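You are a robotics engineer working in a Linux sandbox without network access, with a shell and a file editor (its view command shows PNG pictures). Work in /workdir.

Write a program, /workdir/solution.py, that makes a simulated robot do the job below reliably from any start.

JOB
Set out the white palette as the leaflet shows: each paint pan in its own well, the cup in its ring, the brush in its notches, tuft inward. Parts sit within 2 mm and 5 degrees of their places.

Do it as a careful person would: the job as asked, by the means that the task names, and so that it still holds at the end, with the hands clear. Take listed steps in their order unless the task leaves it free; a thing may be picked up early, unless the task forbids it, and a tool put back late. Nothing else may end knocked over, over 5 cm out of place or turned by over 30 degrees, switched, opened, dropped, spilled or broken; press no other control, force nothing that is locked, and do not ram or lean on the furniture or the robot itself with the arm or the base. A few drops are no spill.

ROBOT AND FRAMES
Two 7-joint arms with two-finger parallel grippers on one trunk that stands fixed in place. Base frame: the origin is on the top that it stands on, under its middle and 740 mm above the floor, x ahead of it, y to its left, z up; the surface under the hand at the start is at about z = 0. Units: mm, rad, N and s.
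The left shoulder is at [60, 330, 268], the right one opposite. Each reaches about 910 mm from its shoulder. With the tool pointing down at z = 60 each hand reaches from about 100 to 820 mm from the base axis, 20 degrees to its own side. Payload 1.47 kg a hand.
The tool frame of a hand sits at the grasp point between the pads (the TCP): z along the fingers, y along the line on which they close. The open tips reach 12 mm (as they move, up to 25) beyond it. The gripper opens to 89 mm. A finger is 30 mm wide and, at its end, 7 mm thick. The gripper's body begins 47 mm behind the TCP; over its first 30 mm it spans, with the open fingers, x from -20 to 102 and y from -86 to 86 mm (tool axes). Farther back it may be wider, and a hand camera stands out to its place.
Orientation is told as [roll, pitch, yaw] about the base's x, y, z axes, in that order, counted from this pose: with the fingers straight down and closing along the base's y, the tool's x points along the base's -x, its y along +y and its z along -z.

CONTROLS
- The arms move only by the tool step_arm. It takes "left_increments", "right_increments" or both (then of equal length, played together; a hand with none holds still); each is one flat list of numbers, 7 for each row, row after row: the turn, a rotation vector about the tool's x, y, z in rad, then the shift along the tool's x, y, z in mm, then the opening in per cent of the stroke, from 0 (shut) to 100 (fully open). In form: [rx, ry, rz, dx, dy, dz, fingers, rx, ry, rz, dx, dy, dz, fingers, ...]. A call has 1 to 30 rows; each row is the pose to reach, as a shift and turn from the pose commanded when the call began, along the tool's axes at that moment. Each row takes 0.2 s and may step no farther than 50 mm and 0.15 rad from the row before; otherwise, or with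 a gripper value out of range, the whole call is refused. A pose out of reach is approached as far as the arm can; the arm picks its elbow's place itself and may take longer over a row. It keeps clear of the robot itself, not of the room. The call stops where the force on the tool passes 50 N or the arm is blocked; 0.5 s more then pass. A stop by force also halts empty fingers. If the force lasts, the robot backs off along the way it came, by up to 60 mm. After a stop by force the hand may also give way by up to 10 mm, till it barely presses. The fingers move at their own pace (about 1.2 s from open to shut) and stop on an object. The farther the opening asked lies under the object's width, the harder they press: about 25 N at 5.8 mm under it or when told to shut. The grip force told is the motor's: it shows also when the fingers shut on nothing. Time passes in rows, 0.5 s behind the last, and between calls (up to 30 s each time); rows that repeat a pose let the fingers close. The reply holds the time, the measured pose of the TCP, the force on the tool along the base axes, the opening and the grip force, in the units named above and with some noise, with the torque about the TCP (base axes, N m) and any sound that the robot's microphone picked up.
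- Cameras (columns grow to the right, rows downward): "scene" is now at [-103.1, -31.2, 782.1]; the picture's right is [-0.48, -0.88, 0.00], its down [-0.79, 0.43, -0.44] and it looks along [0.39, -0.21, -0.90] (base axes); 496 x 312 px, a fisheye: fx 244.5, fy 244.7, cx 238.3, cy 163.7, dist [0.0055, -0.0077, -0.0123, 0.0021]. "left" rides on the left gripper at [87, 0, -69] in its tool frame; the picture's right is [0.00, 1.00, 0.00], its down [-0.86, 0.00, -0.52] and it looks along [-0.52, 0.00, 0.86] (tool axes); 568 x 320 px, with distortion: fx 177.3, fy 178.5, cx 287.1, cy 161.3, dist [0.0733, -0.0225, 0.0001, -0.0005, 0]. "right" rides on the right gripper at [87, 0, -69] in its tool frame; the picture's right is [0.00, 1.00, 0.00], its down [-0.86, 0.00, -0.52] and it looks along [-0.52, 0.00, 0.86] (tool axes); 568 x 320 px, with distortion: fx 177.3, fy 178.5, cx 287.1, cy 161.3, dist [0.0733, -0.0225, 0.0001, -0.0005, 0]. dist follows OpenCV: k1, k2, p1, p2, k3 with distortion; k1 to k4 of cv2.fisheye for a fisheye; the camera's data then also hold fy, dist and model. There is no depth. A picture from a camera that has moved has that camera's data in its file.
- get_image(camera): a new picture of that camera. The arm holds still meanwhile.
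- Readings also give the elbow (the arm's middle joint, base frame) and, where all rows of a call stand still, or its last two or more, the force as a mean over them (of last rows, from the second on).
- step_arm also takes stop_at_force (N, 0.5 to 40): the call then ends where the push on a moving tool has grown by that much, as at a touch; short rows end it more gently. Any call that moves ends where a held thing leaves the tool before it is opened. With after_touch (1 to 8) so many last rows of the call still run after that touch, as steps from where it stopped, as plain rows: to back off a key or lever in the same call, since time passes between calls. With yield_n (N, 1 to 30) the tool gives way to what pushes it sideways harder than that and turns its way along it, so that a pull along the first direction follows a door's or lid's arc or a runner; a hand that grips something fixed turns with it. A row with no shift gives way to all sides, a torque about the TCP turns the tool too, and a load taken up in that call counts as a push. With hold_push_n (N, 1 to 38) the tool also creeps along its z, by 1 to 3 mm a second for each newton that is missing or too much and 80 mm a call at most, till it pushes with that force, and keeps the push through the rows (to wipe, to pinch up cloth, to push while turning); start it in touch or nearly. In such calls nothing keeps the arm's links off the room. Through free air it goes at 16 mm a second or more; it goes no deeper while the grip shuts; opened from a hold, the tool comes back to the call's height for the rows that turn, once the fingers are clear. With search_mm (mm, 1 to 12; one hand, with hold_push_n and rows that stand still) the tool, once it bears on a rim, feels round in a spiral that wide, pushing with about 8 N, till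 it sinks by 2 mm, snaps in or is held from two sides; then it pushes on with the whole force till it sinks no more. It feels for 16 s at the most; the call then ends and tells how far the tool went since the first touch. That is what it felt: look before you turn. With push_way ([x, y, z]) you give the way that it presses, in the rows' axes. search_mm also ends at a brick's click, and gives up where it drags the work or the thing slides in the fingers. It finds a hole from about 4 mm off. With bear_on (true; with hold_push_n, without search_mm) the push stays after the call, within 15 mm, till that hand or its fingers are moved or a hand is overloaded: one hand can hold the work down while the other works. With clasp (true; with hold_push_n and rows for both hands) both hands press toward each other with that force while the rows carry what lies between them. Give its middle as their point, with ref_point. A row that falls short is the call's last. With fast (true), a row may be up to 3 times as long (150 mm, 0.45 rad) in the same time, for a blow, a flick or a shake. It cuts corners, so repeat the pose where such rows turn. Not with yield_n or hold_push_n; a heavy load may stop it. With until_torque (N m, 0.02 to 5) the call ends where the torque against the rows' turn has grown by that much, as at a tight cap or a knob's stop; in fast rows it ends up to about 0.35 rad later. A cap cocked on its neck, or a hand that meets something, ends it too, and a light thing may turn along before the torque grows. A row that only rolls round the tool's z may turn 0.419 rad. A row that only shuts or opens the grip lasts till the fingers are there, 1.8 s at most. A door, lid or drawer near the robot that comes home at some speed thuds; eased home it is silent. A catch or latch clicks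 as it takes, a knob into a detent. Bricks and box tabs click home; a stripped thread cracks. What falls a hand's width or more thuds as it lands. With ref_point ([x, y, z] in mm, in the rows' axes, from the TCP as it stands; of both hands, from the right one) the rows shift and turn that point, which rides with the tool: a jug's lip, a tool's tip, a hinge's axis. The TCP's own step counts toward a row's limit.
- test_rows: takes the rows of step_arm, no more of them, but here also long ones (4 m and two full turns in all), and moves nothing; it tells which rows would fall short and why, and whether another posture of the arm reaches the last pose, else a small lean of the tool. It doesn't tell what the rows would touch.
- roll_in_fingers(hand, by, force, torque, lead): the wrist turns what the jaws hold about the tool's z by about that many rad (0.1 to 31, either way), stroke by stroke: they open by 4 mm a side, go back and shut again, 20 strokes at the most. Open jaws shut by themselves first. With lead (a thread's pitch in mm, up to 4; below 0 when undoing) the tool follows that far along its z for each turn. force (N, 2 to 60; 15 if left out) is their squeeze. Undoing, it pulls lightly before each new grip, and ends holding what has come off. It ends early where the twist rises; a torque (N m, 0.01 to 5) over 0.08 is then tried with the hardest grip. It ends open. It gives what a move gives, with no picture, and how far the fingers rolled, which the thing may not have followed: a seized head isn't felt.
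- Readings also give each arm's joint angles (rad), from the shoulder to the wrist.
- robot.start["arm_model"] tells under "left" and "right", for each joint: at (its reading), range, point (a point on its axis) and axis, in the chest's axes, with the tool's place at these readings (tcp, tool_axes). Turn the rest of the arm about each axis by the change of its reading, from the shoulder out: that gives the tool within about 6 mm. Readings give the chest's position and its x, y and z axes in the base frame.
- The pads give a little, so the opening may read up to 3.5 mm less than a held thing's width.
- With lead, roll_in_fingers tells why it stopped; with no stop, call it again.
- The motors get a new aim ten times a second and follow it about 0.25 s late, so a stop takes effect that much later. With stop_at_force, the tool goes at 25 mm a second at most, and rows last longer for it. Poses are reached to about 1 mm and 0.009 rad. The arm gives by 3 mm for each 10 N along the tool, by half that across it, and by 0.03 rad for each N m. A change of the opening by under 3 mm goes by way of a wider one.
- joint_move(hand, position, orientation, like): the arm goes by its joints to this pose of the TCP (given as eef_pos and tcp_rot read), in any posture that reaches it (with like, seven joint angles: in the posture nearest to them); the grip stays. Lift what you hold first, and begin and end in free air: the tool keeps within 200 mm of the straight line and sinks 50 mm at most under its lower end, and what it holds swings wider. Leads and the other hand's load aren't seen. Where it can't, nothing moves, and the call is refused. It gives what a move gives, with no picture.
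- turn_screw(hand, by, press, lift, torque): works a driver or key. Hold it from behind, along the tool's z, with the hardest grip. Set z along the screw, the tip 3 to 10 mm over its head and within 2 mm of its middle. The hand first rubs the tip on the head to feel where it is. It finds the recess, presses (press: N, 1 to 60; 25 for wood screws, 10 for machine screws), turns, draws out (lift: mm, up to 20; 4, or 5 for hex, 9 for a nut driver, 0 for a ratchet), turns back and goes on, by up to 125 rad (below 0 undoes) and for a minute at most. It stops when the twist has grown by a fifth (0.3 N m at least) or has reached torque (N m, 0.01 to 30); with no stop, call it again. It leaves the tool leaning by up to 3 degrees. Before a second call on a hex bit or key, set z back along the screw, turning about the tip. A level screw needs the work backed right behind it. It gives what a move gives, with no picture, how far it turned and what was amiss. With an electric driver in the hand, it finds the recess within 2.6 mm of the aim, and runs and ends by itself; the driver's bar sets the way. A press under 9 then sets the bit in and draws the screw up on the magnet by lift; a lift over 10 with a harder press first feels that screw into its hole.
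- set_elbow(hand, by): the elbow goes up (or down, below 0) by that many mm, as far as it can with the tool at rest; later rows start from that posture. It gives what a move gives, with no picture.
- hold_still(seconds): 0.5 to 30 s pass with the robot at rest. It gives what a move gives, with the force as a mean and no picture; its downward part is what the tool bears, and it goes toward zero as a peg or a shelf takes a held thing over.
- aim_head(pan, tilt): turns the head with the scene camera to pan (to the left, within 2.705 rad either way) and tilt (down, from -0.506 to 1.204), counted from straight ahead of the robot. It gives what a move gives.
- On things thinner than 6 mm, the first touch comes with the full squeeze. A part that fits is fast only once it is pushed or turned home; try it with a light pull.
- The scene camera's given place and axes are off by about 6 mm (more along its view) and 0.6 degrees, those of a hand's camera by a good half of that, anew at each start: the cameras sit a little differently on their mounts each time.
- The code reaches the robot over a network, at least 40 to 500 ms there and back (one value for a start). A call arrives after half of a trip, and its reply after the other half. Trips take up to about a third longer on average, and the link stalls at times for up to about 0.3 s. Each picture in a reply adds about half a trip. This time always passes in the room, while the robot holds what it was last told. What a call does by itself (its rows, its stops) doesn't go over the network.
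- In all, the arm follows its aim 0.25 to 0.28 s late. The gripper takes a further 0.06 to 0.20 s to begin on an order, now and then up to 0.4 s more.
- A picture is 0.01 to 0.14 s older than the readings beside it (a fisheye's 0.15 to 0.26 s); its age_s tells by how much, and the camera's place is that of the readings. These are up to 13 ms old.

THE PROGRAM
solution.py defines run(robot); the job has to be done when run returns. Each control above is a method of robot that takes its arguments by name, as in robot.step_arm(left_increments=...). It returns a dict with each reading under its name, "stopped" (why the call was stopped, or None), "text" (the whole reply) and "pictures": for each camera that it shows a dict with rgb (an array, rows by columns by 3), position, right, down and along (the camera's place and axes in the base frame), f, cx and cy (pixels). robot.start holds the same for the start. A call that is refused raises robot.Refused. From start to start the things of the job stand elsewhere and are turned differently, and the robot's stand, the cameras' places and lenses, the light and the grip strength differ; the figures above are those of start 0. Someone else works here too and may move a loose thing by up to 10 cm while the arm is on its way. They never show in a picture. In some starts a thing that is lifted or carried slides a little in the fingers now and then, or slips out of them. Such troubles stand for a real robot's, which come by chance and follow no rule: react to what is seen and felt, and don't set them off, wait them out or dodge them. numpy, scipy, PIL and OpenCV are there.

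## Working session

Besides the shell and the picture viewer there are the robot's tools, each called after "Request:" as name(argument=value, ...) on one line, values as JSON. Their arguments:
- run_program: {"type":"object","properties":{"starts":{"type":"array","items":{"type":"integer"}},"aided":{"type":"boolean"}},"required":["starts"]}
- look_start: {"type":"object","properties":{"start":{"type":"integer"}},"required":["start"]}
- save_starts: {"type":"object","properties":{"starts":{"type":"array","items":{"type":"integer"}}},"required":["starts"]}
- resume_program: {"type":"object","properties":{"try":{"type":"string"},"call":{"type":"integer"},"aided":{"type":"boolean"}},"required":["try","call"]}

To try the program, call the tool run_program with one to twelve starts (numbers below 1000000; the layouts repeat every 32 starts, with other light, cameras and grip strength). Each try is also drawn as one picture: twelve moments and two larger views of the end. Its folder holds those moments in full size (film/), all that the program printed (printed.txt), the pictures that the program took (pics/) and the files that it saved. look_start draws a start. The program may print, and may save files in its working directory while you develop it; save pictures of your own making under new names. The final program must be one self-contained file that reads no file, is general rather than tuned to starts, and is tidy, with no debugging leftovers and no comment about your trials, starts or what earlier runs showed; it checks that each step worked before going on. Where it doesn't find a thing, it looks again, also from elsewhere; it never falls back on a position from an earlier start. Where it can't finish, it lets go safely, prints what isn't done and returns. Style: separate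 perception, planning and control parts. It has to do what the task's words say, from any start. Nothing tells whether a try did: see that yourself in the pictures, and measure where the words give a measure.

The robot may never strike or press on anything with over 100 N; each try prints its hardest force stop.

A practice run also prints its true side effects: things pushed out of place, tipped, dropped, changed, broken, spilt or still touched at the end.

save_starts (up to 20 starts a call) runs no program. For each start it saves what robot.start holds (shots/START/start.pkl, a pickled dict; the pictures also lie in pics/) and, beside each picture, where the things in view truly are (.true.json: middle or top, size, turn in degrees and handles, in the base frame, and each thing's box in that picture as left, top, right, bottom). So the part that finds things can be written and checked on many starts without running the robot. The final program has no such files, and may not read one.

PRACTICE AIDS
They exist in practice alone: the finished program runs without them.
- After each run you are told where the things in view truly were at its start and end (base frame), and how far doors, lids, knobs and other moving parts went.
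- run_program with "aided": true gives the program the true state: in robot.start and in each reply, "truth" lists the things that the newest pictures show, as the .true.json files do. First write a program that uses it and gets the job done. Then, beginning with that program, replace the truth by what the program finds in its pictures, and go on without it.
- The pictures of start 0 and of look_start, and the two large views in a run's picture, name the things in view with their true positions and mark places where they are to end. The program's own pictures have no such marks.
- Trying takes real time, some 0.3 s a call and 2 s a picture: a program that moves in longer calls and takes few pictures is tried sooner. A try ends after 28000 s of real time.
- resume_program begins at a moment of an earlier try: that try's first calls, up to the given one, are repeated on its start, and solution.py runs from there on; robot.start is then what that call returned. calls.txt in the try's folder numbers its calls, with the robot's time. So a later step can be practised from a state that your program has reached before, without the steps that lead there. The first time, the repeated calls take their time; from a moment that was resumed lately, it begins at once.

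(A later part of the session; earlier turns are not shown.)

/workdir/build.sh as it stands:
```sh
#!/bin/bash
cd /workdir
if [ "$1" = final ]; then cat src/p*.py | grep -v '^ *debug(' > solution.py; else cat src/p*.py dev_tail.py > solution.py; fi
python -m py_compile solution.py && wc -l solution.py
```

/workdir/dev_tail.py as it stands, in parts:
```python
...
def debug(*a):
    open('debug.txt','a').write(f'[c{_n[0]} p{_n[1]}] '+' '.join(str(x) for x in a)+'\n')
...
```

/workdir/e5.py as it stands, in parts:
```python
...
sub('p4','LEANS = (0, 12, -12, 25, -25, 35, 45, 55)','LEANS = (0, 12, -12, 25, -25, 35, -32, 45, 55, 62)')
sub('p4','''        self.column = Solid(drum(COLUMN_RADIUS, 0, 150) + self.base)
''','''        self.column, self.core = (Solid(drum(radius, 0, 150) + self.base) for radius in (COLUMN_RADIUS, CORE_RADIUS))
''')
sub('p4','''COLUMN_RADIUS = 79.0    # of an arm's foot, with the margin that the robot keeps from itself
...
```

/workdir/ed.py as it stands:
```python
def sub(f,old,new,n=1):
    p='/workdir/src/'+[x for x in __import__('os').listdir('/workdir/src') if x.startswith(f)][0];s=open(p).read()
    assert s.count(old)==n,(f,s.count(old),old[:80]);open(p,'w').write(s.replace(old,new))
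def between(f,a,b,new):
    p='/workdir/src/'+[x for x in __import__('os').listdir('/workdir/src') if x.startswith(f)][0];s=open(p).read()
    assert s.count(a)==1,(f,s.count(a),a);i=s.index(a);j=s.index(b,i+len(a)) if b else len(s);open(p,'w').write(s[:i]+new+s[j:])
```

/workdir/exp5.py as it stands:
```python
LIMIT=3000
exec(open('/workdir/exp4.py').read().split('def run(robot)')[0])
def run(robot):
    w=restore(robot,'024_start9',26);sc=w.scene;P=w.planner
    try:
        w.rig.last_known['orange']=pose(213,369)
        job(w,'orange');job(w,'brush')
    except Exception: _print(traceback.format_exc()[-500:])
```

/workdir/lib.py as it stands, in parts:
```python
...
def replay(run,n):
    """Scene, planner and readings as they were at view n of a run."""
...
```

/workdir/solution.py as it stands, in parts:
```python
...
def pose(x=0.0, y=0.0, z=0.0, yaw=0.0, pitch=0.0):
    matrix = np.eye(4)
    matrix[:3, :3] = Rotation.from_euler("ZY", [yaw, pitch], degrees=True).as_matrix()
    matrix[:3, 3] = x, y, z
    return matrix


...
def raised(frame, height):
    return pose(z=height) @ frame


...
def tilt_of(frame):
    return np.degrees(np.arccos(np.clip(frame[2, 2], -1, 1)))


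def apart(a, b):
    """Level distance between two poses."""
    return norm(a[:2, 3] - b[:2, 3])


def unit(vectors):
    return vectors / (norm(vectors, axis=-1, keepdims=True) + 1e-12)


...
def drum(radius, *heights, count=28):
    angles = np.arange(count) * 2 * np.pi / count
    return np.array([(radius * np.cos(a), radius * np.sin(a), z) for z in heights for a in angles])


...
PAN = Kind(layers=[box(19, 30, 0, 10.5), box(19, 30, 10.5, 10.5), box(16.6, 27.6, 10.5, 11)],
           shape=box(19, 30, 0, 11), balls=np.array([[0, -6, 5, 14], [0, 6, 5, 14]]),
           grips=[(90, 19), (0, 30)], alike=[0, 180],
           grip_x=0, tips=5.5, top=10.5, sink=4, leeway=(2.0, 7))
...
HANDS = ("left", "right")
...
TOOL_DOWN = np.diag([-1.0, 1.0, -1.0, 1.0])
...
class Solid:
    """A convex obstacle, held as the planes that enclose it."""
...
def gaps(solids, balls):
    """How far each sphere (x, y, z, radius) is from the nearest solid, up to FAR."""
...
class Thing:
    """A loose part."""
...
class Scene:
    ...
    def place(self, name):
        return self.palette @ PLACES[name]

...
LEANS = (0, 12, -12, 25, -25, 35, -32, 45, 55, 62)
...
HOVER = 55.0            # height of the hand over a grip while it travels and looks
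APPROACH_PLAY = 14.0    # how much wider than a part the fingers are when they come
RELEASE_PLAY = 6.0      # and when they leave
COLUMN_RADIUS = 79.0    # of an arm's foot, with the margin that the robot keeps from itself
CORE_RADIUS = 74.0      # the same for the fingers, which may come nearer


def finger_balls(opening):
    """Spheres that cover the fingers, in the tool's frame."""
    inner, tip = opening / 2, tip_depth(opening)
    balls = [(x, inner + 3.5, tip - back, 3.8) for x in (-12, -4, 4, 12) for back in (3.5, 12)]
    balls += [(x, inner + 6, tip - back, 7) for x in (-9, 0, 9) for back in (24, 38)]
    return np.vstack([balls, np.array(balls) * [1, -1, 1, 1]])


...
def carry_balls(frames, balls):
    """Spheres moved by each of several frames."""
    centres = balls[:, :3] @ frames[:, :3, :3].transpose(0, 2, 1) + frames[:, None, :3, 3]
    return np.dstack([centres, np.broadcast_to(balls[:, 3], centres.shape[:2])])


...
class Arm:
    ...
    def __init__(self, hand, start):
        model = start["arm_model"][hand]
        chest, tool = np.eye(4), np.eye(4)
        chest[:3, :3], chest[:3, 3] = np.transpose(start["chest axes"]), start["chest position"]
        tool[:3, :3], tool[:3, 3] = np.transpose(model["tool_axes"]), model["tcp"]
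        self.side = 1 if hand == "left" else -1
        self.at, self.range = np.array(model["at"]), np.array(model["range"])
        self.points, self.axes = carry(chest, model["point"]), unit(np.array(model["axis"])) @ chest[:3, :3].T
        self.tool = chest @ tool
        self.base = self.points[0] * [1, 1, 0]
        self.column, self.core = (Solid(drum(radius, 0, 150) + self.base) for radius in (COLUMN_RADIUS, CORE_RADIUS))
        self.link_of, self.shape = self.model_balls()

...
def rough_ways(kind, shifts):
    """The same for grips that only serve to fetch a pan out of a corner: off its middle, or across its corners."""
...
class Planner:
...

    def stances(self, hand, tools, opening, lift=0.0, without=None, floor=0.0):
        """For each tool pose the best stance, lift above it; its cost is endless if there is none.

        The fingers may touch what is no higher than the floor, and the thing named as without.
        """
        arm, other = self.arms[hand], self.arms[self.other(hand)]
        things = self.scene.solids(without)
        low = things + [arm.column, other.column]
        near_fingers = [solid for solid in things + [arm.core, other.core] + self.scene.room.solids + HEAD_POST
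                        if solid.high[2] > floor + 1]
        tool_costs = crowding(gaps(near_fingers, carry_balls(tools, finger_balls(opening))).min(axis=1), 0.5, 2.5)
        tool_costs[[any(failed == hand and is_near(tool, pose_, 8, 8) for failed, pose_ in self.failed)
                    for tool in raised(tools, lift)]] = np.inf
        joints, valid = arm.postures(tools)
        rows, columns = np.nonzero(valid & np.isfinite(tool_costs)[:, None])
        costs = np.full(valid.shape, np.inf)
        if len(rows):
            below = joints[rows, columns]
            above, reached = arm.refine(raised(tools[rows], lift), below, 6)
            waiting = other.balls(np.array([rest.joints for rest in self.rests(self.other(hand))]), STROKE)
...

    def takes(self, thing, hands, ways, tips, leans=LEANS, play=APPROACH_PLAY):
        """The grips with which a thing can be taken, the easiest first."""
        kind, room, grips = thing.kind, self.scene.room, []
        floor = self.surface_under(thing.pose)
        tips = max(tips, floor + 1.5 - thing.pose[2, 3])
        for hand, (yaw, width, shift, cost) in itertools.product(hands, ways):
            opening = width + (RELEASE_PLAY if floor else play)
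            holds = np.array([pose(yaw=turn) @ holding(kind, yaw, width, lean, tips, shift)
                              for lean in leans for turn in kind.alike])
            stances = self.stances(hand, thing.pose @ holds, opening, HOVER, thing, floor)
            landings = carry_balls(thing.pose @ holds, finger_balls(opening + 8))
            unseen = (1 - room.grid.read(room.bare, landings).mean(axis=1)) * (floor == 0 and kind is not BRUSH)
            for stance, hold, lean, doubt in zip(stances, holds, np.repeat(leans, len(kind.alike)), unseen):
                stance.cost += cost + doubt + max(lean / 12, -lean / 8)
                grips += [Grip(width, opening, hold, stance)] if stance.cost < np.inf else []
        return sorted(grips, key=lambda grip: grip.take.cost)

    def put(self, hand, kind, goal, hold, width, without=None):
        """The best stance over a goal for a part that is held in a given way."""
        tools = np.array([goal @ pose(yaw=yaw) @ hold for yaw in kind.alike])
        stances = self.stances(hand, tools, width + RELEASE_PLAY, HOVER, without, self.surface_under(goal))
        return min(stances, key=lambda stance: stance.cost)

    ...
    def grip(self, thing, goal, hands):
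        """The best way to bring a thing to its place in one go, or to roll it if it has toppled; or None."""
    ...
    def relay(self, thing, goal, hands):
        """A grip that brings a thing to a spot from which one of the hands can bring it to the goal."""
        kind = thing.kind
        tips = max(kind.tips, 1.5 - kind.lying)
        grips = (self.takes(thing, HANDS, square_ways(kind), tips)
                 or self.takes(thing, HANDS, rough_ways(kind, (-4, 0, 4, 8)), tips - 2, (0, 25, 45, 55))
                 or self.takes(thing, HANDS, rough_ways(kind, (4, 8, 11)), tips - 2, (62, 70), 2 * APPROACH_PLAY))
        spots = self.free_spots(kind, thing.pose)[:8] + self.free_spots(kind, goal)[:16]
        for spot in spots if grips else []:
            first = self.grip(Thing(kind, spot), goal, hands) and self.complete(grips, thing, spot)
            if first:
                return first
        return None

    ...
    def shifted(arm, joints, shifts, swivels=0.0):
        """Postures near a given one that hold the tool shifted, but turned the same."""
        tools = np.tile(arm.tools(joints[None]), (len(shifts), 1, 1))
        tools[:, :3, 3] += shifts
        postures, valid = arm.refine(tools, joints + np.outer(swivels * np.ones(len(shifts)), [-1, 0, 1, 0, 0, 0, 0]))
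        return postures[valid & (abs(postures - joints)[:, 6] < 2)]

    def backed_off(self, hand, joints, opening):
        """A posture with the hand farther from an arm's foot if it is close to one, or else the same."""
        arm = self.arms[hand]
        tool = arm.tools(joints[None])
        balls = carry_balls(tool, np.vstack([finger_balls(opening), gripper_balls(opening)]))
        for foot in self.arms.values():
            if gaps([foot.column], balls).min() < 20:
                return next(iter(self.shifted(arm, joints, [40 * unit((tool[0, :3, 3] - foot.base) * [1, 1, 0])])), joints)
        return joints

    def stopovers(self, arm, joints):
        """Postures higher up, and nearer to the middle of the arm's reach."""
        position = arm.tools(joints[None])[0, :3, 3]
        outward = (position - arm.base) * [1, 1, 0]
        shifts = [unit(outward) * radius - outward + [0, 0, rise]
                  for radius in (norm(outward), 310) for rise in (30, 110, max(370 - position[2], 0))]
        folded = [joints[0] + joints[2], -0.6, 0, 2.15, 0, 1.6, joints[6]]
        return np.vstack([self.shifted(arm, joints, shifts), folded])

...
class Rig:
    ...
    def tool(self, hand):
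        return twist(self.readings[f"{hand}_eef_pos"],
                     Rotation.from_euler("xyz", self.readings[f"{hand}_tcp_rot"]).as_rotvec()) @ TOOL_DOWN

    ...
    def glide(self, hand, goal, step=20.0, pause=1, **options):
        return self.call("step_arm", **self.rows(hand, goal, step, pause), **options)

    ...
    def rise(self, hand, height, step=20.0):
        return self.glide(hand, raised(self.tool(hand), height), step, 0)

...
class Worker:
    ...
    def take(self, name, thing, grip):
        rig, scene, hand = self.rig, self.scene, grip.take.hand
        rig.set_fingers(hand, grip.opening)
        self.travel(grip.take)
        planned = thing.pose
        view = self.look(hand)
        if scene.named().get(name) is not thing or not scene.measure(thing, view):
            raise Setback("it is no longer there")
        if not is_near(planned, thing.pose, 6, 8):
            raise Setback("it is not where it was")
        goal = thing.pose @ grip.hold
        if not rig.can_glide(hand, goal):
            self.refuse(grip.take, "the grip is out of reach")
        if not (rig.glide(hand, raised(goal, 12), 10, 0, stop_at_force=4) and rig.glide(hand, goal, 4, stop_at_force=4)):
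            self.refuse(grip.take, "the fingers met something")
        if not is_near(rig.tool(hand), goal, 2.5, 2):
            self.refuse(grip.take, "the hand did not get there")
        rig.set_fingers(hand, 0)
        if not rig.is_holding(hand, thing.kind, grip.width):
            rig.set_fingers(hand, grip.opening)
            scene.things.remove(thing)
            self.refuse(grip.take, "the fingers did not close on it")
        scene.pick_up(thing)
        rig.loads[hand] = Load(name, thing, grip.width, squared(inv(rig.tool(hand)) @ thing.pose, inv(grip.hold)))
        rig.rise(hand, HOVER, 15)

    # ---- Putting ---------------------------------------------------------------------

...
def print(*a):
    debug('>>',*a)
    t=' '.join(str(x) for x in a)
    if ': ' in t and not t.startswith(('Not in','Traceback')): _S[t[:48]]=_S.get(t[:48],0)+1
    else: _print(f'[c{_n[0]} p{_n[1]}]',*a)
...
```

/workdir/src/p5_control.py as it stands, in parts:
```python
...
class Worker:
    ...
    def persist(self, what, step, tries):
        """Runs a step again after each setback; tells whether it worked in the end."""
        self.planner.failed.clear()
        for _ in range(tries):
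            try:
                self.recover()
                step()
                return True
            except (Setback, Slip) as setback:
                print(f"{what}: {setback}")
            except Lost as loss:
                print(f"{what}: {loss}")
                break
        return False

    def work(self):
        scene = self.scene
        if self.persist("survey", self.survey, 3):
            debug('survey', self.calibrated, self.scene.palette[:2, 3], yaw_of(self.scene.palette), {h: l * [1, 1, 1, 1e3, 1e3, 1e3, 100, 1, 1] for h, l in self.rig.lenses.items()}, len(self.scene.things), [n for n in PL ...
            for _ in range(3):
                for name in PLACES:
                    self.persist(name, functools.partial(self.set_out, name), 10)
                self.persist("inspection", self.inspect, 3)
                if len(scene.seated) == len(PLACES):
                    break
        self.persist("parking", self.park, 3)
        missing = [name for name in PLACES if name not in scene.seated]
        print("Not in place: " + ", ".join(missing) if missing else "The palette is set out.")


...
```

```bash
cd /workdir && cat > e3.py <<'E'
from ed import *
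sub('p4','''COLUMN_RADIUS = 79.0    # of an arm's foot, with the margin that the robot keeps from itself
CORE_RADIUS = 74.0      # the same for the fingers, which may come nearer
''','''STRADDLE = 76.0         # opening with which they reach past the curve of an arm's foot
COLUMN_RADIUS = 79.0    # of that foot, with the margin that the robot keeps from itself
CORE_RADIUS = 70.0      # the same for fingertips on the table, which may come nearer
''')
sub('p4','''        self.column, self.core = (Solid(drum(radius, 0, 150) + self.base) for radius in (COLUMN_RADIUS, CORE_RADIUS))
''','''        self.column = Solid(drum(COLUMN_RADIUS, 0, 150) + self.base)
        self.core = Solid(drum(CORE_RADIUS, 0, 150) + self.base)
''')
sub('p4','''        tool_costs[[any(failed''','''        tool_costs[self.foot_gaps(raised(tools, lift), opening) < 0] = np.inf
        tool_costs[[any(failed''')
sub('p4','''    def stances(self, hand, tools,''','''    def foot_gaps(self, tools, opening):
        """How far the fingers keep from the arms' feet."""
        return gaps([arm.column for arm in self.arms.values()], carry_balls(tools, finger_balls(opening))).min(axis=1)

    def stances(self, hand, tools,''')
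sub('p4','leans=LEANS, play=APPROACH_PLAY):','leans=LEANS, least_opening=0.0):')
sub('p4','''            opening = width + (RELEASE_PLAY if floor else play)
''','''            opening = max(width + (RELEASE_PLAY if floor else APPROACH_PLAY), least_opening)
''')
sub('p4','''            for stance, hold, lean, doubt in zip(''','''            unseen[self.foot_gaps(thing.pose @ holds, width) < CORE_RADIUS - COLUMN_RADIUS] = np.inf
            for stance, hold, lean, doubt in zip(''')
sub('p4','''rough_ways(kind, (4, 8, 11)), tips - 2, (62, 70), 2 * APPROACH_PLAY))''','''rough_ways(kind, (4, 8, 11)), tips - 2, (55, 62, 70), STRADDLE))''')
sub('p4','''    def backed_off(self, hand, joints, opening):''','''    def outward(self, tool):
        """A step away from the nearer of the arms' feet."""
        return 40 * unit(min(((tool[:3, 3] - arm.base) * [1, 1, 0] for arm in self.arms.values()), key=norm))

    def lifted(self, tool, opening):
        """Where a tool goes with a part that it has taken: up, and away from a foot that is in the way."""
        hover = raised(tool, HOVER)
        return pose(*self.outward(tool)) @ hover if self.foot_gaps(hover[None], opening)[0] < 2 else hover

    def backed_off(self, hand, joints, opening):''')
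between('p4','        for foot in self.arms.values():','    def stopovers(','''        if gaps([foot.column for foot in self.arms.values()], balls).min() < 20:
            return next(iter(self.shifted(arm, joints, [self.outward(tool[0])])), joints)
        return joints

''')
sub('p5','''        rig.rise(hand, HOVER, 15)

    # ---- Putting''','''        rig.glide(hand, self.planner.lifted(rig.tool(hand), grip.width), 15, 0)

    # ---- Putting''')
E
python e3.py && cat > t41.py <<'E'
from lib import *
L,sc,P=replay('024_start9',28)
sc.things=[t for t in sc.things if apart(t.pose,pose(136,329))>40]
for r,az,yaw in [(76,0,90),(72,0,0),(76,0,45),(76,-50,40),(76,50,140),(85,-90,0),(90,-70,-70),(100,0,0),(110,20,70)]:
  th=Thing(PAN,pose(60,330,0,az)@pose(r,0,0,yaw-az));sc.things.append(th)
  b=P.grip(th,sc.place('orange'),HANDS) or P.relay(th,sc.place('orange'),HANDS)
  print(r,az,yaw,b and f"{b.take.hand[0]} w{b.width:.0f} o{b.opening:.0f} l{tilt_of(b.take.tool@TOOL_DOWN):.0f} c{b.take.cost:.1f}+{b.put.cost:.1f} r{apart(b.take.tool,pose(60,330)):.0f}");sc.things.remove(th)
E
time python t41.py; ./build.sh; sed -i "s/job(w,'orange');job(w,'brush')/job(w,'orange')/" exp5.py; cat exp5.py >> solution.py
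```

```text
76 0 90 l w19 o76 l70 c11.5+3.2 r102
72 0 0 l w30 o76 l70 c11.3+3.2 r97
76 0 45 l w35 o76 l70 c13.3+3.5 r97
76 -50 40 r w19 o76 l55 c11.9+2.6 r98
76 50 140 l w19 o76 l70 c10.3+3.1 r98
85 -90 0 l w31 o76 l70 c15.3+2.9 r110
90 -70 -70 r w30 o44 l62 c6.7+2.2 r104
100 0 0 r w30 o44 l25 c4.2+0.5 r100
110 20 70 r w19 o33 l32 c5.8+1.4 r112
2219 solution.py
real	0m46.311s
user	0m39.654s
sys	0m0.515s
```

Request:
resume_program(try="024_start9", call=86, aided=true)

```text
start 9: the program ran to its end; ended at 370 s after 100 calls; force stops 0; side effects: none; picture: runs/027_start9/film.png
truly, at the start (base frame, mm): watercolour palette middle [278.0, 82.0, 15.0], turned -93.0 degrees; yellow paint pan middle [124.0, 18.0, 6.0], turned -158.0 degrees; orange paint pan middle [213.0, 370.0, 6.0], turned -99.0 degrees; red paint pan middle [149.0, -256.0, 6.0], turned -173.0 degrees; pink paint pan middle [280.0, 286.0, 6.0], turned 50.0 degrees; purple paint pan middle [234.0, -286.0, 6.0], turned -162.0 degrees; blue paint pan middle [139.0, 119.0, 6.0], turned -152.0 degrees; teal paint pan middle [164.0, -94.0, 6.0], turned 75.0 degrees; green paint pan middle [288.0, -118.0, 6.0], turned -110.0 degrees; beige paint pan middle [227.0, 448.0, 6.0], turned -69.0 degrees; brown paint pan middle [108.0, 184.0, 6.0], turned -59.0 degrees; grey paint pan middle [163.0, 225.0, 6.0], turned 168.0 degrees; black paint pan middle [336.0, -176.0, 6.0], turned -58.0 degrees; small water cup middle [370.0, 290.0, 17.0], turned 177.0 degrees; watercolour brush middle [411.0, -103.0, 15.0], turned -5.0 degrees; brush rest middle [409.0, -118.0, 9.0], turned -95.0 degrees
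truly, at the end (base frame, mm): watercolour palette middle [278.0, 82.0, 15.0], turned -93.0 degrees; yellow paint pan middle [284.0, 195.0, 18.0], turned -93.0 degrees; orange paint pan middle [282.0, 162.0, 18.0], turned 87.0 degrees; red paint pan middle [149.0, -256.0, 6.0], turned -173.0 degrees; pink paint pan middle [280.0, 286.0, 6.0], turned 50.0 degrees; purple paint pan middle [234.0, -286.0, 6.0], turned -162.0 degrees; blue paint pan middle [139.0, 119.0, 6.0], turned -152.0 degrees; teal paint pan middle [164.0, -94.0, 6.0], turned 75.0 degrees; green paint pan middle [288.0, -118.0, 6.0], turned -110.0 degrees; beige paint pan middle [227.0, 448.0, 6.0], turned -69.0 degrees; brown paint pan middle [108.0, 184.0, 6.0], turned -59.0 degrees; grey paint pan middle [163.0, 225.0, 6.0], turned 168.0 degrees; black paint pan middle [336.0, -176.0, 6.0], turned -58.0 degrees; small water cup middle [370.0, 290.0, 17.0], turned 177.0 degrees; watercolour brush middle [411.0, -103.0, 15.0], turned -5.0 degrees; palette leaflet middle [571.0, 50.0, 133.0], turned -95.0 degrees
orange True call 97 p 10 ([282.0, 162.0, 18.0], 87.0, 0) {'orange: the grip is out of reach': 1, 'orange: the fingers met something': 1, 'orange: it is not where it was': 1}
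```

```bash
cd /workdir && cut -c1-250 runs/027_start9/debug.txt | grep -v POSTURE | head -30; sed -n 1,60p runs/027_start9/moves.txt | cut -c1-110 | sed -n 8,36p
```

```text
[c2 p1] TAKE orange [136.1 329.1   0. ] 81 left w 31.45448267190433 lean 70 cost 13.9 3.2 things 13
[c8 p2] TEST left hand would fall short: row 1, 2, 3 (row 1: the arm would meet the robot's body; short by 17.0 mm and 0.0 rad; no clear posture reaches the last pose from here; it does with the tool turned by [0.0, 0.192, -0.175] rad about the base 
[c8 p2] >> orange: the grip is out of reach
[c8 p2] TAKE orange [136.7 328.8   0. ] 81 left w 19.000000000000007 lean 70 cost 11.9 3.2 things 13
[c16 p3] STOP step_arm left [162.8, 323.9, 30.0] stopped in row 5 (left hand): the force on the tool changed by as much as was asked; the commanded pose now lies on the 
[c16 p3] >> orange: the fingers met something
[c17 p3] TAKE orange [136.8 328.6   0. ] 81 left w 26.11716205256792 lean 70 cost 12.7 2.8 things 13
[c40 p5] TAKE orange [181.8 538.9   0. ] 45 left w 30 lean 0 cost 1.2 0.8 things 13
[c46 p6] >> orange: it is not where it was
[c46 p6] TAKE orange [179.4 540.3   0. ] 55 left w 30 lean 0 cost 1.3 0.8 things 13
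[c61 p8] seat orange (0, 0)
[c64 p8] lower [ 0.9 -0.5  4. ]
[c65 p8] press [-1.0, -0.4, 6.5] None
[c66 p8] pressed [1.  0.3 3.8] 3.8 [0.6, -1.5, 1.9]
[c72 p9] seat orange (0, 0)
[c75 p9] lower [ 1.3 -0.6  4.1]
[c76 p9] press [-0.1, 0.7, 7.0] None
[c77 p9] pressed [1.4 0.3 3.7] 3.8 [0.5, 1.1, 2.2]
[c78 p9] seat orange (1.6, 0)
[c80 p9] lower [0.3 0.1 4. ]
[c81 p9] press [-1.0, -0.2, 7.6] None
[c82 p9] pressed [0.3 0.6 3.9] 4.0 [-0.1, -0.4, 2.9]
[c83 p9] seat orange (-1.6, 0)
[c86 p9] lower [-1.3 -0.6  4.1]
[c87 p9] press [0.0, -0.2, 7.2] None
[c88 p9] pressed [-0.9 -0.1  3.9] 3.8 [0.7, 1.2, 3.0]
[c89 p9] seat orange (0, 1.4)
[c92 p9] lower [ 0.2 -0.4  3. ]
[c93 p9] press [-0.3, -0.7, 5.2] None
[c94 p9] pressed [-0.7 -1.  -0.1] 0.2 [2.5, -0.7, -0.6]
[c11 p2] t219.7 joint_move left [202.1, 322.7, 80.2] w76.5 F[-0.7, 1.2, 0.7] q[1.052, 0.562, -0.892, 2.407, 0.
[c12 p2] t221.2 step_arm left [161.7, 325.1, 79.7] w76.5 F[0.0, -0.3, 0.6] q[1.124, 0.463, -0.93, 2.553, 0.199
[c15 p3] t225.3 step_arm left [161.9, 323.9, 38.0] w76.5 F[0.4, -0.9, 0.5] q[1.045, 0.621, -0.808, 2.524, 0.30
[c16 p3] t226.9 step_arm left [162.8, 323.9, 30.0] w76.5 F[0.4, -0.1, 0.4] q[1.033, 0.644, -0.791, 2.52, 0.319
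[c17 p3] t229.0 step_arm left [162.4, 323.9, 89.6] w76.5 F[-0.3, -0.4, -0.4] q[1.145, 0.41, -0.962, 2.56, 0.17
[c18 p3] t238.4 step_arm left [162.6, 323.8, 89.4] w76.5 F[0.4, -1.0, -1.2] q[1.143, 0.412, -0.96, 2.559, 0.17
[c19 p3] t240.2 step_arm left [204.2, 320.8, 90.5] w76.5 F[-1.2, -0.4, -0.2] q[1.065, 0.52, -0.909, 2.407, 0.1
[c20 p3] t244.1 joint_move left [307.0, 295.2, 172.5] w76.5 F[-0.5, 0.9, -0.3] q[0.642, -0.021, -0.618, 2.281,
[c21 p3] t248.0 joint_move left [351.1, 360.4, 376.9] w76.5 F[0.0, -0.7, -0.6] q[-0.068, -0.6, -0.024, 2.149, 
[c22 p3] t249.5 joint_move left [306.9, 385.1, 170.7] w76.5 F[-0.3, 1.1, 0.0] q[-0.459, -0.014, 0.354, 2.278, 
[c23 p3] t250.9 joint_move left [201.5, 331.1, 80.4] w76.5 F[0.1, -0.5, 0.6] q[-0.995, 0.564, 0.894, 2.409, -0
[c24 p3] t252.2 step_arm left [163.6, 332.0, 80.7] w76.5 F[-1.0, 0.2, 0.6] q[-1.075, 0.456, 0.935, 2.55, -0.20
[c27 p4] t256.0 step_arm left [161.3, 330.6, 36.9] w76.5 F[0.0, 0.4, 0.1] q[-0.99, 0.63, 0.805, 2.524, -0.307,
[c28 p4] t257.4 step_arm left [161.2, 331.0, 25.4] w76.5 F[-0.3, -0.3, 0.1] q[-0.962, 0.677, 0.766, 2.506, -0.
[c29 p4] t259.7 step_arm left [161.0, 330.9, 25.4] w19.7 F[-0.1, 0.4, 0.4] q[-0.965, 0.677, 0.764, 2.506, -0.3
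[c30 p4] t260.5 step_arm left [161.1, 330.9, 26.4] w19.7 F[0.5, 0.1, 0.1] q[-0.967, 0.674, 0.768, 2.508, -0.33
[c31 p4] t263.1 step_arm left [201.6, 331.0, 25.9] w19.7 F[0.8, -0.1, -0.1] q[-0.906, 0.738, 0.756, 2.363, -0.
[c32 p4] t264.5 joint_move left [200.2, 330.3, 136.4] w19.7 F[-0.4, 0.0, 0.6] q[-0.883, 0.269, 0.81, 2.421, -0
[c33 p4] t267.4 joint_move left [184.7, 380.0, 82.0] w19.7 F[0.1, 0.1, -0.2] q[-0.326, 0.33, 0.206, 2.461, -0.
[c34 p4] t270.3 joint_move left [177.8, 450.6, 58.9] w19.7 F[0.9, -0.1, 0.2] q[0.171, 0.403, -0.339, 2.499, -0
[c35 p4] t273.2 joint_move left [201.9, 527.2, 80.5] w19.7 F[-0.3, 0.3, -0.2] q[0.696, 0.471, -0.904, 2.546, -
[c37 p5] t276.8 step_arm left [201.4, 527.9, 33.5] w19.7 F[-0.1, -0.4, -0.1] q[0.595, 0.653, -0.782, 2.508, -0
[c38 p5] t279.1 step_arm left [202.7, 526.6, 25.5] w19.7 F[0.4, -0.2, 1.2] q[0.592, 0.684, -0.761, 2.501, -0.3
[c39 p5] t280.8 step_arm left [202.7, 526.6, 25.4] w32.3 F[0.5, -0.5, 0.4] q[0.592, 0.684, -0.761, 2.501, -0.3
[c40 p5] t282.6 step_arm left [202.5, 526.7, 80.2] w32.3 F[-0.7, 0.6, -0.1] q[0.705, 0.482, -0.909, 2.545, -0.
[c41 p5] t284.7 step_arm left [202.7, 526.7, 79.9] w44.6 F[0.9, -0.2, 0.7] q[0.705, 0.483, -0.908, 2.543, -0.4
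[c42 p5] t286.8 joint_move left [242.4, 581.3, 190.0] w44.6 F[0.0, -0.1, 0.1] q[0.548, 0.171, -0.89, 2.354, -0
[c43 p5] t288.2 joint_move left [195.4, 529.4, 103.0] w44.6 F[0.2, -0.7, -0.3] q[0.003, -0.068, -0.574, 2.573,
[c44 p5] t289.6 joint_move left [200.2, 504.5, 82.0] w44.6 F[-0.2, 0.2, -0.6] q[-0.522, -0.323, -0.286, 2.793,
```

```bash
cd /workdir && cat > e4.py <<'E'
from ed import *
between('p4','    def lifted(self, tool, opening):','    def backed_off(','''    def way_up(self, tool, opening):
        """The poses by which a tool leaves with a part: straight up, or first away from a foot that is in the way."""
        if self.foot_gaps(raised(tool, HOVER)[None], opening)[0] > 0:
            return [raised(tool, HOVER)]
        return [pose(*self.outward(tool)) @ raised(tool, height) for height in (5, HOVER)]

''')
sub('p5','''        rig.glide(hand, self.planner.lifted(rig.tool(hand), grip.width), 15, 0)
''','''        for tool in self.planner.way_up(rig.tool(hand), grip.width):
            rig.glide(hand, tool, 15, 0)
''')
sub('p5','''            except (Setback, Slip) as setback:
                print(f"{what}: {setback}")
''','''            except (Setback, Slip) as setback:
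                print(f"{what}: {setback}")
            except (ValueError, cv2.error) as error:
                print(f"{what}: a picture or a plan could not be worked out ({error})")
                debug(traceback.format_exc())
''')
sub('p5','self.persist("parking", self.park, 3)','self.persist("parking", self.park, 6)')
E
python e4.py && ./build.sh
```

```text
2224 solution.py
```

Request:
run_program(starts=[0,3,6,12,13,14,34,41], aided=true)

```text
start 0: the program ran to its end; ended at 810 s after 425 calls; force stops 0; side effects: none; picture: runs/028_start0/film.png
truly, at the start (base frame, mm): watercolour palette middle [271.0, -3.0, 15.0], turned -91.0 degrees; yellow paint pan middle [401.0, 50.0, 6.0], turned -28.0 degrees; orange paint pan middle [350.0, 256.0, 6.0], turned -49.0 degrees; red paint pan middle [127.0, -70.0, 6.0], turned 164.0 degrees; pink paint pan middle [275.0, 256.0, 6.0], turned 58.0 degrees; purple paint pan middle [86.0, -130.0, 6.0], turned 52.0 degrees; blue paint pan middle [333.0, -418.0, 6.0], turned -3.0 degrees; green paint pan middle [147.0, -149.0, 6.0], turned -63.0 degrees; beige paint pan middle [397.0, 125.0, 6.0], turned 175.0 degrees; brown paint pan middle [152.0, 232.0, 6.0], turned 166.0 degrees; grey paint pan middle [472.0, 295.0, 6.0], turned -125.0 degrees; black paint pan middle [320.0, -243.0, 6.0], turned -81.0 degrees; small water cup middle [383.0, 198.0, 17.0], turned -172.0 degrees; watercolour brush middle [394.0, -268.0, 15.0], turned 13.0 degrees; palette leaflet middle [577.0, 7.0, 133.0], turned -91.0 degrees; easel mast middle [360.0, -480.0, 6.0], turned 0.0 degrees
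truly, at the end (base frame, mm): watercolour palette middle [271.0, -3.0, 15.0], turned -91.0 degrees; yellow paint pan middle [273.0, 109.0, 18.0], turned 89.0 degrees; orange paint pan middle [272.0, 76.0, 18.0], turned 88.0 degrees; red paint pan middle [271.0, 43.0, 18.0], turned 89.0 degrees; pink paint pan middle [271.0, 10.0, 18.0], turned -91.0 degrees; purple paint pan middle [270.0, -22.0, 18.0], turned 89.0 degrees; blue paint pan middle [269.0, -55.0, 18.0], turned 89.0 degrees; teal paint pan middle [223.0, 111.0, 18.0], turned 89.0 degrees; green paint pan middle [222.0, 77.0, 18.0], turned -91.0 degrees; beige paint pan middle [221.0, 44.0, 18.0], turned 89.0 degrees; brown paint pan middle [220.0, 11.0, 18.0], turned -91.0 degrees; grey paint pan middle [220.0, -21.0, 18.0], turned 89.0 degrees; black paint pan middle [220.0, -55.0, 18.0], turned -91.0 degrees; small water cup middle [242.0, -104.0, 33.0], turned 7.0 degrees; watercolour brush middle [324.0, 38.0, 28.0], turned 179.0 degrees; brush rest middle [396.0, -283.0, 9.0], turned -78.0 degrees
[c425 p77] The palette is set out.

[c425 p77] palette [269.6  -3.1] -91.5 cpu 101 clock 809.4

start 3: the program ran to its end; ended at 863 s after 457 calls; force stops 0; side effects: none; picture: runs/028_start3/film.png
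truly, at the start (base frame, mm): watercolour palette middle [333.0, -8.0, 15.0], turned -89.0 degrees; yellow paint pan middle [526.0, 236.0, 6.0], turned -89.0 degrees; orange paint pan middle [318.0, 325.0, 6.0], turned 42.0 degrees; red paint pan middle [168.0, -2.0, 6.0], turned 14.0 degrees; pink paint pan middle [425.0, 227.0, 6.0], turned 85.0 degrees; purple paint pan middle [298.0, -200.0, 6.0], turned -129.0 degrees; teal paint pan middle [233.0, -397.0, 6.0], turned 31.0 degrees; green paint pan middle [173.0, -97.0, 6.0], turned -121.0 degrees; beige paint pan middle [314.0, 260.0, 6.0], turned -152.0 degrees; brown paint pan middle [248.0, 186.0, 6.0], turned -16.0 degrees; grey paint pan middle [309.0, 188.0, 6.0], turned 60.0 degrees; black paint pan middle [334.0, -289.0, 6.0], turned -81.0 degrees; small water cup middle [190.0, 230.0, 17.0], turned -19.0 degrees; watercolour brush middle [406.0, -254.0, 15.0], turned 12.0 degrees; brush rest middle [408.0, -268.0, 9.0], turned -78.0 degrees; palette leaflet middle [570.0, -88.0, 133.0], turned -85.0 degrees
truly, at the end (base frame, mm): watercolour palette middle [333.0, -8.0, 15.0], turned -89.0 degrees; yellow paint pan middle [332.0, 105.0, 18.0], turned 91.0 degrees; orange paint pan middle [332.0, 71.0, 18.0], turned 90.0 degrees; red paint pan middle [333.0, 38.0, 18.0], turned 90.0 degrees; pink paint pan middle [333.0, 5.0, 18.0], turned 90.0 degrees; purple paint pan middle [333.0, -27.0, 18.0], turned 91.0 degrees; blue paint pan middle [333.0, -60.0, 18.0], turned -89.0 degrees; teal paint pan middle [282.0, 104.0, 18.0], turned -90.0 degrees; green paint pan middle [282.0, 71.0, 18.0], turned -89.0 degrees; beige paint pan middle [282.0, 38.0, 18.0], turned 90.0 degrees; brown paint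 pan middle [283.0, 5.0, 18.0], turned -90.0 degrees; grey paint pan middle [283.0, -28.0, 18.0], turned -90.0 degrees; black paint pan middle [283.0, -61.0, 18.0], turned -89.0 degrees; small water cup middle [308.0, -111.0, 33.0], turned -79.0 degrees; watercolour brush middle [385.0, 36.0, 28.0], turned -180.0 degrees; brush rest middle [409.0, -268.0, 9.0], turned -78.0 degrees
[c457 p83] The palette is set out.
orange: it left the fingers
[c457 p83] palette [332.8  -8.8] -89.9 cpu 119 clock 863.3

start 6: the program ran to its end; ended at 1955 s after 944 calls; force stops 0; side effects: none; picture: runs/028_start6/film.png
truly, at the start (base frame, mm): watercolour palette middle [276.0, 105.0, 15.0], turned 91.0 degrees; yellow paint pan middle [333.0, 485.0, 6.0], turned 57.0 degrees; orange paint pan middle [304.0, -76.0, 6.0], turned 116.0 degrees; red paint pan middle [263.0, -162.0, 6.0], turned 84.0 degrees; pink paint pan middle [153.0, 21.0, 6.0], turned 139.0 degrees; purple paint pan middle [433.0, -274.0, 6.0], turned -177.0 degrees; blue paint pan middle [357.0, -335.0, 6.0], turned -31.0 degrees; teal paint pan middle [213.0, -325.0, 6.0], turned -40.0 degrees; green paint pan middle [245.0, -85.0, 6.0], turned -77.0 degrees; beige paint pan middle [288.0, 396.0, 6.0], turned -3.0 degrees; brown paint pan middle [467.0, 369.0, 6.0], turned 95.0 degrees; grey paint pan middle [264.0, 339.0, 6.0], turned -118.0 degrees; black paint pan middle [188.0, -214.0, 6.0], turned -110.0 degrees; small water cup middle [222.0, 453.0, 17.0], turned 99.0 degrees; watercolour brush middle [366.0, -175.0, 15.0], turned 14.0 degrees; palette leaflet middle [546.0, 71.0, 133.0], turned -95.0 degrees
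truly, at the end (base frame, mm): watercolour palette middle [350.0, 95.0, 15.0], turned 91.0 degrees; yellow paint pan middle [353.0, -17.0, 18.0], turned 91.0 degrees; orange paint pan middle [351.0, 17.0, 18.0], turned -88.0 degrees; red paint pan middle [351.0, 50.0, 18.0], turned 92.0 degrees; pink paint pan middle [350.0, 83.0, 18.0], turned -88.0 degrees; purple paint pan middle [349.0, 115.0, 18.0], turned 91.0 degrees; blue paint pan middle [348.0, 149.0, 18.0], turned -89.0 degrees; teal paint pan middle [403.0, -15.0, 18.0], turned 92.0 degrees; green paint pan middle [402.0, 18.0, 18.0], turned 91.0 degrees; beige paint pan middle [441.0, 104.0, 10.0], turned 25.0 degrees; brown paint pan middle [400.0, 84.0, 18.0], turned -88.0 degrees; grey paint pan middle [399.0, 117.0, 18.0], turned 91.0 degrees; black paint pan middle [398.0, 149.0, 18.0], turned -88.0 degrees; small water cup middle [373.0, 199.0, 33.0], turned 71.0 degrees; watercolour brush middle [299.0, 51.0, 28.0], turned 2.0 degrees; easel mast middle [360.0, -380.0, 6.0], turned 0.0 degrees
[c944 p229] Not in place: beige
orange: it left the fingers; purple: it left the fingers; teal: it left the fingers x2; beige: it left the fingers; beige: it cannot be reached where it seems to be x29
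[c944 p229] palette [350.4  95.5] 91.7 cpu 339 clock 1955.1

start 12: the program ran to its end; ended at 1071 s after 551 calls; force stops 0; side effects: none; picture: runs/028_start12/film.png
truly, at the start (base frame, mm): watercolour palette middle [304.0, 90.0, 15.0], turned -97.0 degrees; yellow paint pan middle [443.0, 452.0, 6.0], turned 134.0 degrees; orange paint pan middle [229.0, 292.0, 6.0], turned 178.0 degrees; red paint pan middle [484.0, -160.0, 6.0], turned 63.0 degrees; purple paint pan middle [92.0, -177.0, 6.0], turned -20.0 degrees; blue paint pan middle [238.0, -151.0, 6.0], turned -90.0 degrees; teal paint pan middle [294.0, -154.0, 6.0], turned -58.0 degrees; green paint pan middle [329.0, -87.0, 6.0], turned -83.0 degrees; beige paint pan middle [345.0, 390.0, 6.0], turned -103.0 degrees; brown paint pan middle [306.0, 520.0, 6.0], turned 21.0 degrees; grey paint pan middle [359.0, 279.0, 6.0], turned -71.0 degrees; black paint pan middle [223.0, -268.0, 6.0], turned -80.0 degrees; small water cup middle [159.0, 202.0, 17.0], turned 35.0 degrees; watercolour brush middle [386.0, -177.0, 15.0], turned -8.0 degrees; palette leaflet middle [543.0, 135.0, 133.0], turned -95.0 degrees; brush rest middle [383.0, -191.0, 9.0], turned -98.0 degrees
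truly, at the end (base frame, mm): watercolour palette middle [304.0, 90.0, 15.0], turned -97.0 degrees; yellow paint pan middle [318.0, 202.0, 18.0], turned -97.0 degrees; orange paint pan middle [314.0, 168.0, 18.0], turned -97.0 degrees; red paint pan middle [310.0, 136.0, 18.0], turned -97.0 degrees; pink paint pan middle [305.0, 104.0, 18.0], turned 83.0 degrees; purple paint pan middle [302.0, 71.0, 18.0], turned 82.0 degrees; blue paint pan middle [297.0, 38.0, 18.0], turned 83.0 degrees; teal paint pan middle [268.0, 208.0, 18.0], turned 83.0 degrees; green paint pan middle [264.0, 175.0, 18.0], turned 83.0 degrees; beige paint pan middle [260.0, 143.0, 18.0], turned -97.0 degrees; brown paint pan middle [257.0, 110.0, 18.0], turned 83.0 degrees; grey paint pan middle [252.0, 76.0, 18.0], turned -97.0 degrees; black paint pan middle [248.0, 44.0, 18.0], turned -97.0 degrees; small water cup middle [265.0, -9.0, 33.0], turned 29.0 degrees; watercolour brush middle [361.0, 127.0, 28.0], turned 173.0 degrees; easel mast middle [360.0, -380.0, 6.0], turned 0.0 degrees
[c551 p83] The palette is set out.
teal: the hand did not get there
[c551 p83] palette [303.2  90.4] -97.1 cpu 119 clock 1070.8

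start 13: the program ran to its end; ended at 751 s after 437 calls; force stops 0; side effects: none; picture: runs/028_start13/film.png
truly, at the start (base frame, mm): watercolour palette middle [295.0, 30.0, 15.0], turned -90.0 degrees; yellow paint pan middle [292.0, 337.0, 6.0], turned 105.0 degrees; orange paint pan middle [405.0, 231.0, 6.0], turned -73.0 degrees; pink paint pan middle [433.0, 293.0, 6.0], turned -69.0 degrees; purple paint pan middle [301.0, -380.0, 6.0], turned -116.0 degrees; blue paint pan middle [170.0, -79.0, 6.0], turned -99.0 degrees; teal paint pan middle [470.0, -250.0, 6.0], turned 93.0 degrees; green paint pan middle [274.0, -198.0, 6.0], turned -101.0 degrees; beige paint pan middle [175.0, 122.0, 6.0], turned 18.0 degrees; brown paint pan middle [229.0, 348.0, 6.0], turned -51.0 degrees; grey paint pan middle [185.0, 31.0, 6.0], turned 97.0 degrees; black paint pan middle [313.0, -249.0, 6.0], turned -80.0 degrees; small water cup middle [430.0, 349.0, 17.0], turned 25.0 degrees; watercolour brush middle [378.0, -231.0, 15.0], turned -10.0 degrees; palette leaflet middle [572.0, 17.0, 133.0], turned -94.0 degrees; brush rest middle [375.0, -245.0, 9.0], turned -100.0 degrees
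truly, at the end (base frame, mm): watercolour palette middle [295.0, 30.0, 15.0], turned -90.0 degrees; yellow paint pan middle [295.0, 142.0, 18.0], turned -90.0 degrees; orange paint pan middle [295.0, 110.0, 18.0], turned -90.0 degrees; red paint pan middle [294.0, 77.0, 18.0], turned -90.0 degrees; pink paint pan middle [295.0, 44.0, 18.0], turned 90.0 degrees; purple paint pan middle [295.0, 10.0, 18.0], turned 90.0 degrees; blue paint pan middle [296.0, -23.0, 18.0], turned -90.0 degrees; teal paint pan middle [244.0, 142.0, 18.0], turned -90.0 degrees; green paint pan middle [245.0, 110.0, 18.0], turned 90.0 degrees; beige paint pan middle [245.0, 76.0, 18.0], turned -90.0 degrees; brown paint pan middle [245.0, 43.0, 18.0], turned 90.0 degrees; grey paint pan middle [245.0, 10.0, 18.0], turned -90.0 degrees; black paint pan middle [245.0, -22.0, 18.0], turned -90.0 degrees; small water cup middle [269.0, -73.0, 33.0], turned -5.0 degrees; watercolour brush middle [347.0, 73.0, 28.0], turned 180.0 degrees; brush rest middle [376.0, -245.0, 9.0], turned -100.0 degrees
[c437 p74] The palette is set out.

[c437 p74] palette [295.4  30.6] -89.5 cpu 96 clock 750.4

start 14: the program ran to its end; ended at 901 s after 485 calls; force stops 0; side effects: none; picture: runs/028_start14/film.png
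truly, at the start (base frame, mm): watercolour palette middle [330.0, -82.0, 15.0], turned 93.0 degrees; yellow paint pan middle [259.0, 217.0, 6.0], turned -66.0 degrees; orange paint pan middle [459.0, 276.0, 6.0], turned 82.0 degrees; red paint pan middle [205.0, -70.0, 6.0], turned 30.0 degrees; pink paint pan middle [215.0, 301.0, 6.0], turned 22.0 degrees; purple paint pan middle [189.0, -221.0, 6.0], turned -89.0 degrees; blue paint pan middle [309.0, -284.0, 6.0], turned 98.0 degrees; green paint pan middle [178.0, -326.0, 6.0], turned -84.0 degrees; beige paint pan middle [337.0, 264.0, 6.0], turned 150.0 degrees; brown paint pan middle [293.0, 114.0, 6.0], turned 151.0 degrees; grey paint pan middle [120.0, 170.0, 6.0], turned 53.0 degrees; black paint pan middle [431.0, -412.0, 6.0], turned -70.0 degrees; small water cup middle [424.0, 124.0, 17.0], turned 125.0 degrees; watercolour brush middle [369.0, -394.0, 15.0], turned -9.0 degrees; palette leaflet middle [557.0, -138.0, 133.0], turned -85.0 degrees; brush rest middle [366.0, -409.0, 9.0], turned -99.0 degrees
truly, at the end (base frame, mm): watercolour palette middle [330.0, -82.0, 15.0], turned 93.0 degrees; yellow paint pan middle [336.0, -194.0, 18.0], turned 93.0 degrees; orange paint pan middle [335.0, -161.0, 18.0], turned -87.0 degrees; red paint pan middle [332.0, -128.0, 18.0], turned 93.0 degrees; pink paint pan middle [330.0, -95.0, 18.0], turned 93.0 degrees; purple paint pan middle [329.0, -62.0, 18.0], turned 93.0 degrees; blue paint pan middle [327.0, -29.0, 18.0], turned 93.0 degrees; teal paint pan middle [385.0, -191.0, 18.0], turned 93.0 degrees; green paint pan middle [384.0, -158.0, 18.0], turned 93.0 degrees; beige paint pan middle [382.0, -125.0, 18.0], turned -87.0 degrees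; brown paint pan middle [381.0, -93.0, 18.0], turned 93.0 degrees; grey paint pan middle [378.0, -59.0, 18.0], turned -87.0 degrees; black paint pan middle [376.0, -26.0, 18.0], turned -87.0 degrees; small water cup middle [350.0, 23.0, 33.0], turned -82.0 degrees; watercolour brush middle [281.0, -128.0, 28.0], turned 3.0 degrees; brush rest middle [366.0, -409.0, 9.0], turned -99.0 degrees
[c485 p77] The palette is set out.
grey: the arm did not get through
[c485 p77] palette [329.9 -81.9] 93.3 cpu 98 clock 900.4

start 34: the program ran to its end; ended at 1057 s after 604 calls; force stops 0; side effects: none; picture: runs/028_start34/film.png
truly, at the start (base frame, mm): watercolour palette middle [180.0, 549.0, 15.0], turned 79.0 degrees; yellow paint pan middle [354.0, 580.0, 6.0], turned 118.0 degrees; orange paint pan middle [338.0, 812.0, 6.0], turned 82.0 degrees; red paint pan middle [115.0, 217.0, 6.0], turned -69.0 degrees; pink paint pan middle [260.0, 858.0, 6.0], turned 38.0 degrees; purple paint pan middle [199.0, 146.0, 6.0], turned 56.0 degrees; blue paint pan middle [250.0, 354.0, 6.0], turned 24.0 degrees; teal paint pan middle [338.0, 64.0, 6.0], turned 77.0 degrees; green paint pan middle [305.0, 329.0, 6.0], turned -88.0 degrees; beige paint pan middle [473.0, 743.0, 6.0], turned -90.0 degrees; brown paint pan middle [379.0, 413.0, 6.0], turned 115.0 degrees; grey paint pan middle [377.0, 652.0, 6.0], turned -120.0 degrees; black paint pan middle [311.0, 147.0, 6.0], turned -74.0 degrees; small water cup middle [227.0, 747.0, 17.0], turned 149.0 degrees; watercolour brush middle [416.0, 248.0, 15.0], turned 4.0 degrees; easel mast middle [360.0, 20.0, 6.0], turned 0.0 degrees
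truly, at the end (base frame, mm): watercolour palette middle [180.0, 549.0, 15.0], turned 79.0 degrees; yellow paint pan middle [159.0, 439.0, 18.0], turned -101.0 degrees; orange paint pan middle [165.0, 471.0, 18.0], turned 79.0 degrees; red paint pan middle [171.0, 504.0, 18.0], turned 79.0 degrees; pink paint pan middle [178.0, 537.0, 18.0], turned 79.0 degrees; purple paint pan middle [184.0, 569.0, 18.0], turned -101.0 degrees; blue paint pan middle [190.0, 601.0, 18.0], turned 79.0 degrees; teal paint pan middle [208.0, 430.0, 18.0], turned -101.0 degrees; green paint pan middle [214.0, 462.0, 18.0], turned 79.0 degrees; beige paint pan middle [221.0, 494.0, 18.0], turned -101.0 degrees; brown paint pan middle [227.0, 527.0, 18.0], turned -101.0 degrees; grey paint pan middle [234.0, 559.0, 18.0], turned -101.0 degrees; black paint pan middle [240.0, 592.0, 18.0], turned 79.0 degrees; small water cup middle [226.0, 645.0, 33.0], turned 139.0 degrees; watercolour brush middle [121.0, 518.0, 28.0], turned -11.0 degrees; easel leaflet middle [549.0, -350.0, 133.0], turned -90.0 degrees
[c604 p95] The palette is set out.
orange: the hand met something; purple: it left the fingers; grey: it left the fingers
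[c604 p95] palette [180.2 549.7] 78.9 cpu 116 clock 1056.5

start 41: the program ran to its end; ended at 842 s after 507 calls; force stops 0; side effects: none; picture: runs/028_start41/film.png
truly, at the start (base frame, mm): watercolour palette middle [278.0, 82.0, 15.0], turned -93.0 degrees; yellow paint pan middle [124.0, 18.0, 6.0], turned -158.0 degrees; orange paint pan middle [213.0, 370.0, 6.0], turned -99.0 degrees; red paint pan middle [149.0, -256.0, 6.0], turned -173.0 degrees; pink paint pan middle [280.0, 286.0, 6.0], turned 50.0 degrees; purple paint pan middle [234.0, -286.0, 6.0], turned -162.0 degrees; blue paint pan middle [139.0, 119.0, 6.0], turned -152.0 degrees; teal paint pan middle [164.0, -94.0, 6.0], turned 75.0 degrees; green paint pan middle [288.0, -118.0, 6.0], turned -110.0 degrees; beige paint pan middle [227.0, 448.0, 6.0], turned -69.0 degrees; brown paint pan middle [108.0, 184.0, 6.0], turned -59.0 degrees; grey paint pan middle [163.0, 225.0, 6.0], turned 168.0 degrees; black paint pan middle [336.0, -176.0, 6.0], turned -58.0 degrees; small water cup middle [370.0, 290.0, 17.0], turned 177.0 degrees; watercolour brush middle [411.0, -103.0, 15.0], turned -5.0 degrees; brush rest middle [409.0, -118.0, 9.0], turned -95.0 degrees
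truly, at the end (base frame, mm): watercolour palette middle [278.0, 82.0, 15.0], turned -93.0 degrees; yellow paint pan middle [284.0, 195.0, 18.0], turned 87.0 degrees; orange paint pan middle [283.0, 162.0, 18.0], turned 87.0 degrees; red paint pan middle [280.0, 128.0, 18.0], turned -93.0 degrees; pink paint pan middle [279.0, 96.0, 18.0], turned -93.0 degrees; purple paint pan middle [277.0, 63.0, 18.0], turned 87.0 degrees; blue paint pan middle [275.0, 29.0, 18.0], turned -93.0 degrees; teal paint pan middle [235.0, 197.0, 18.0], turned -93.0 degrees; green paint pan middle [232.0, 163.0, 18.0], turned -93.0 degrees; beige paint pan middle [231.0, 131.0, 18.0], turned 87.0 degrees; brown paint pan middle [229.0, 98.0, 18.0], turned 87.0 degrees; grey paint pan middle [227.0, 65.0, 18.0], turned -93.0 degrees; black paint pan middle [226.0, 32.0, 18.0], turned -93.0 degrees; small water cup middle [246.0, -18.0, 33.0], turned -36.0 degrees; watercolour brush middle [332.0, 123.0, 28.0], turned 177.0 degrees; easel mast middle [360.0, -380.0, 6.0], turned 0.0 degrees
[c507 p78] The palette is set out.

[c507 p78] palette [277.2  82.9] -92.8 cpu 108 clock 841.5
```

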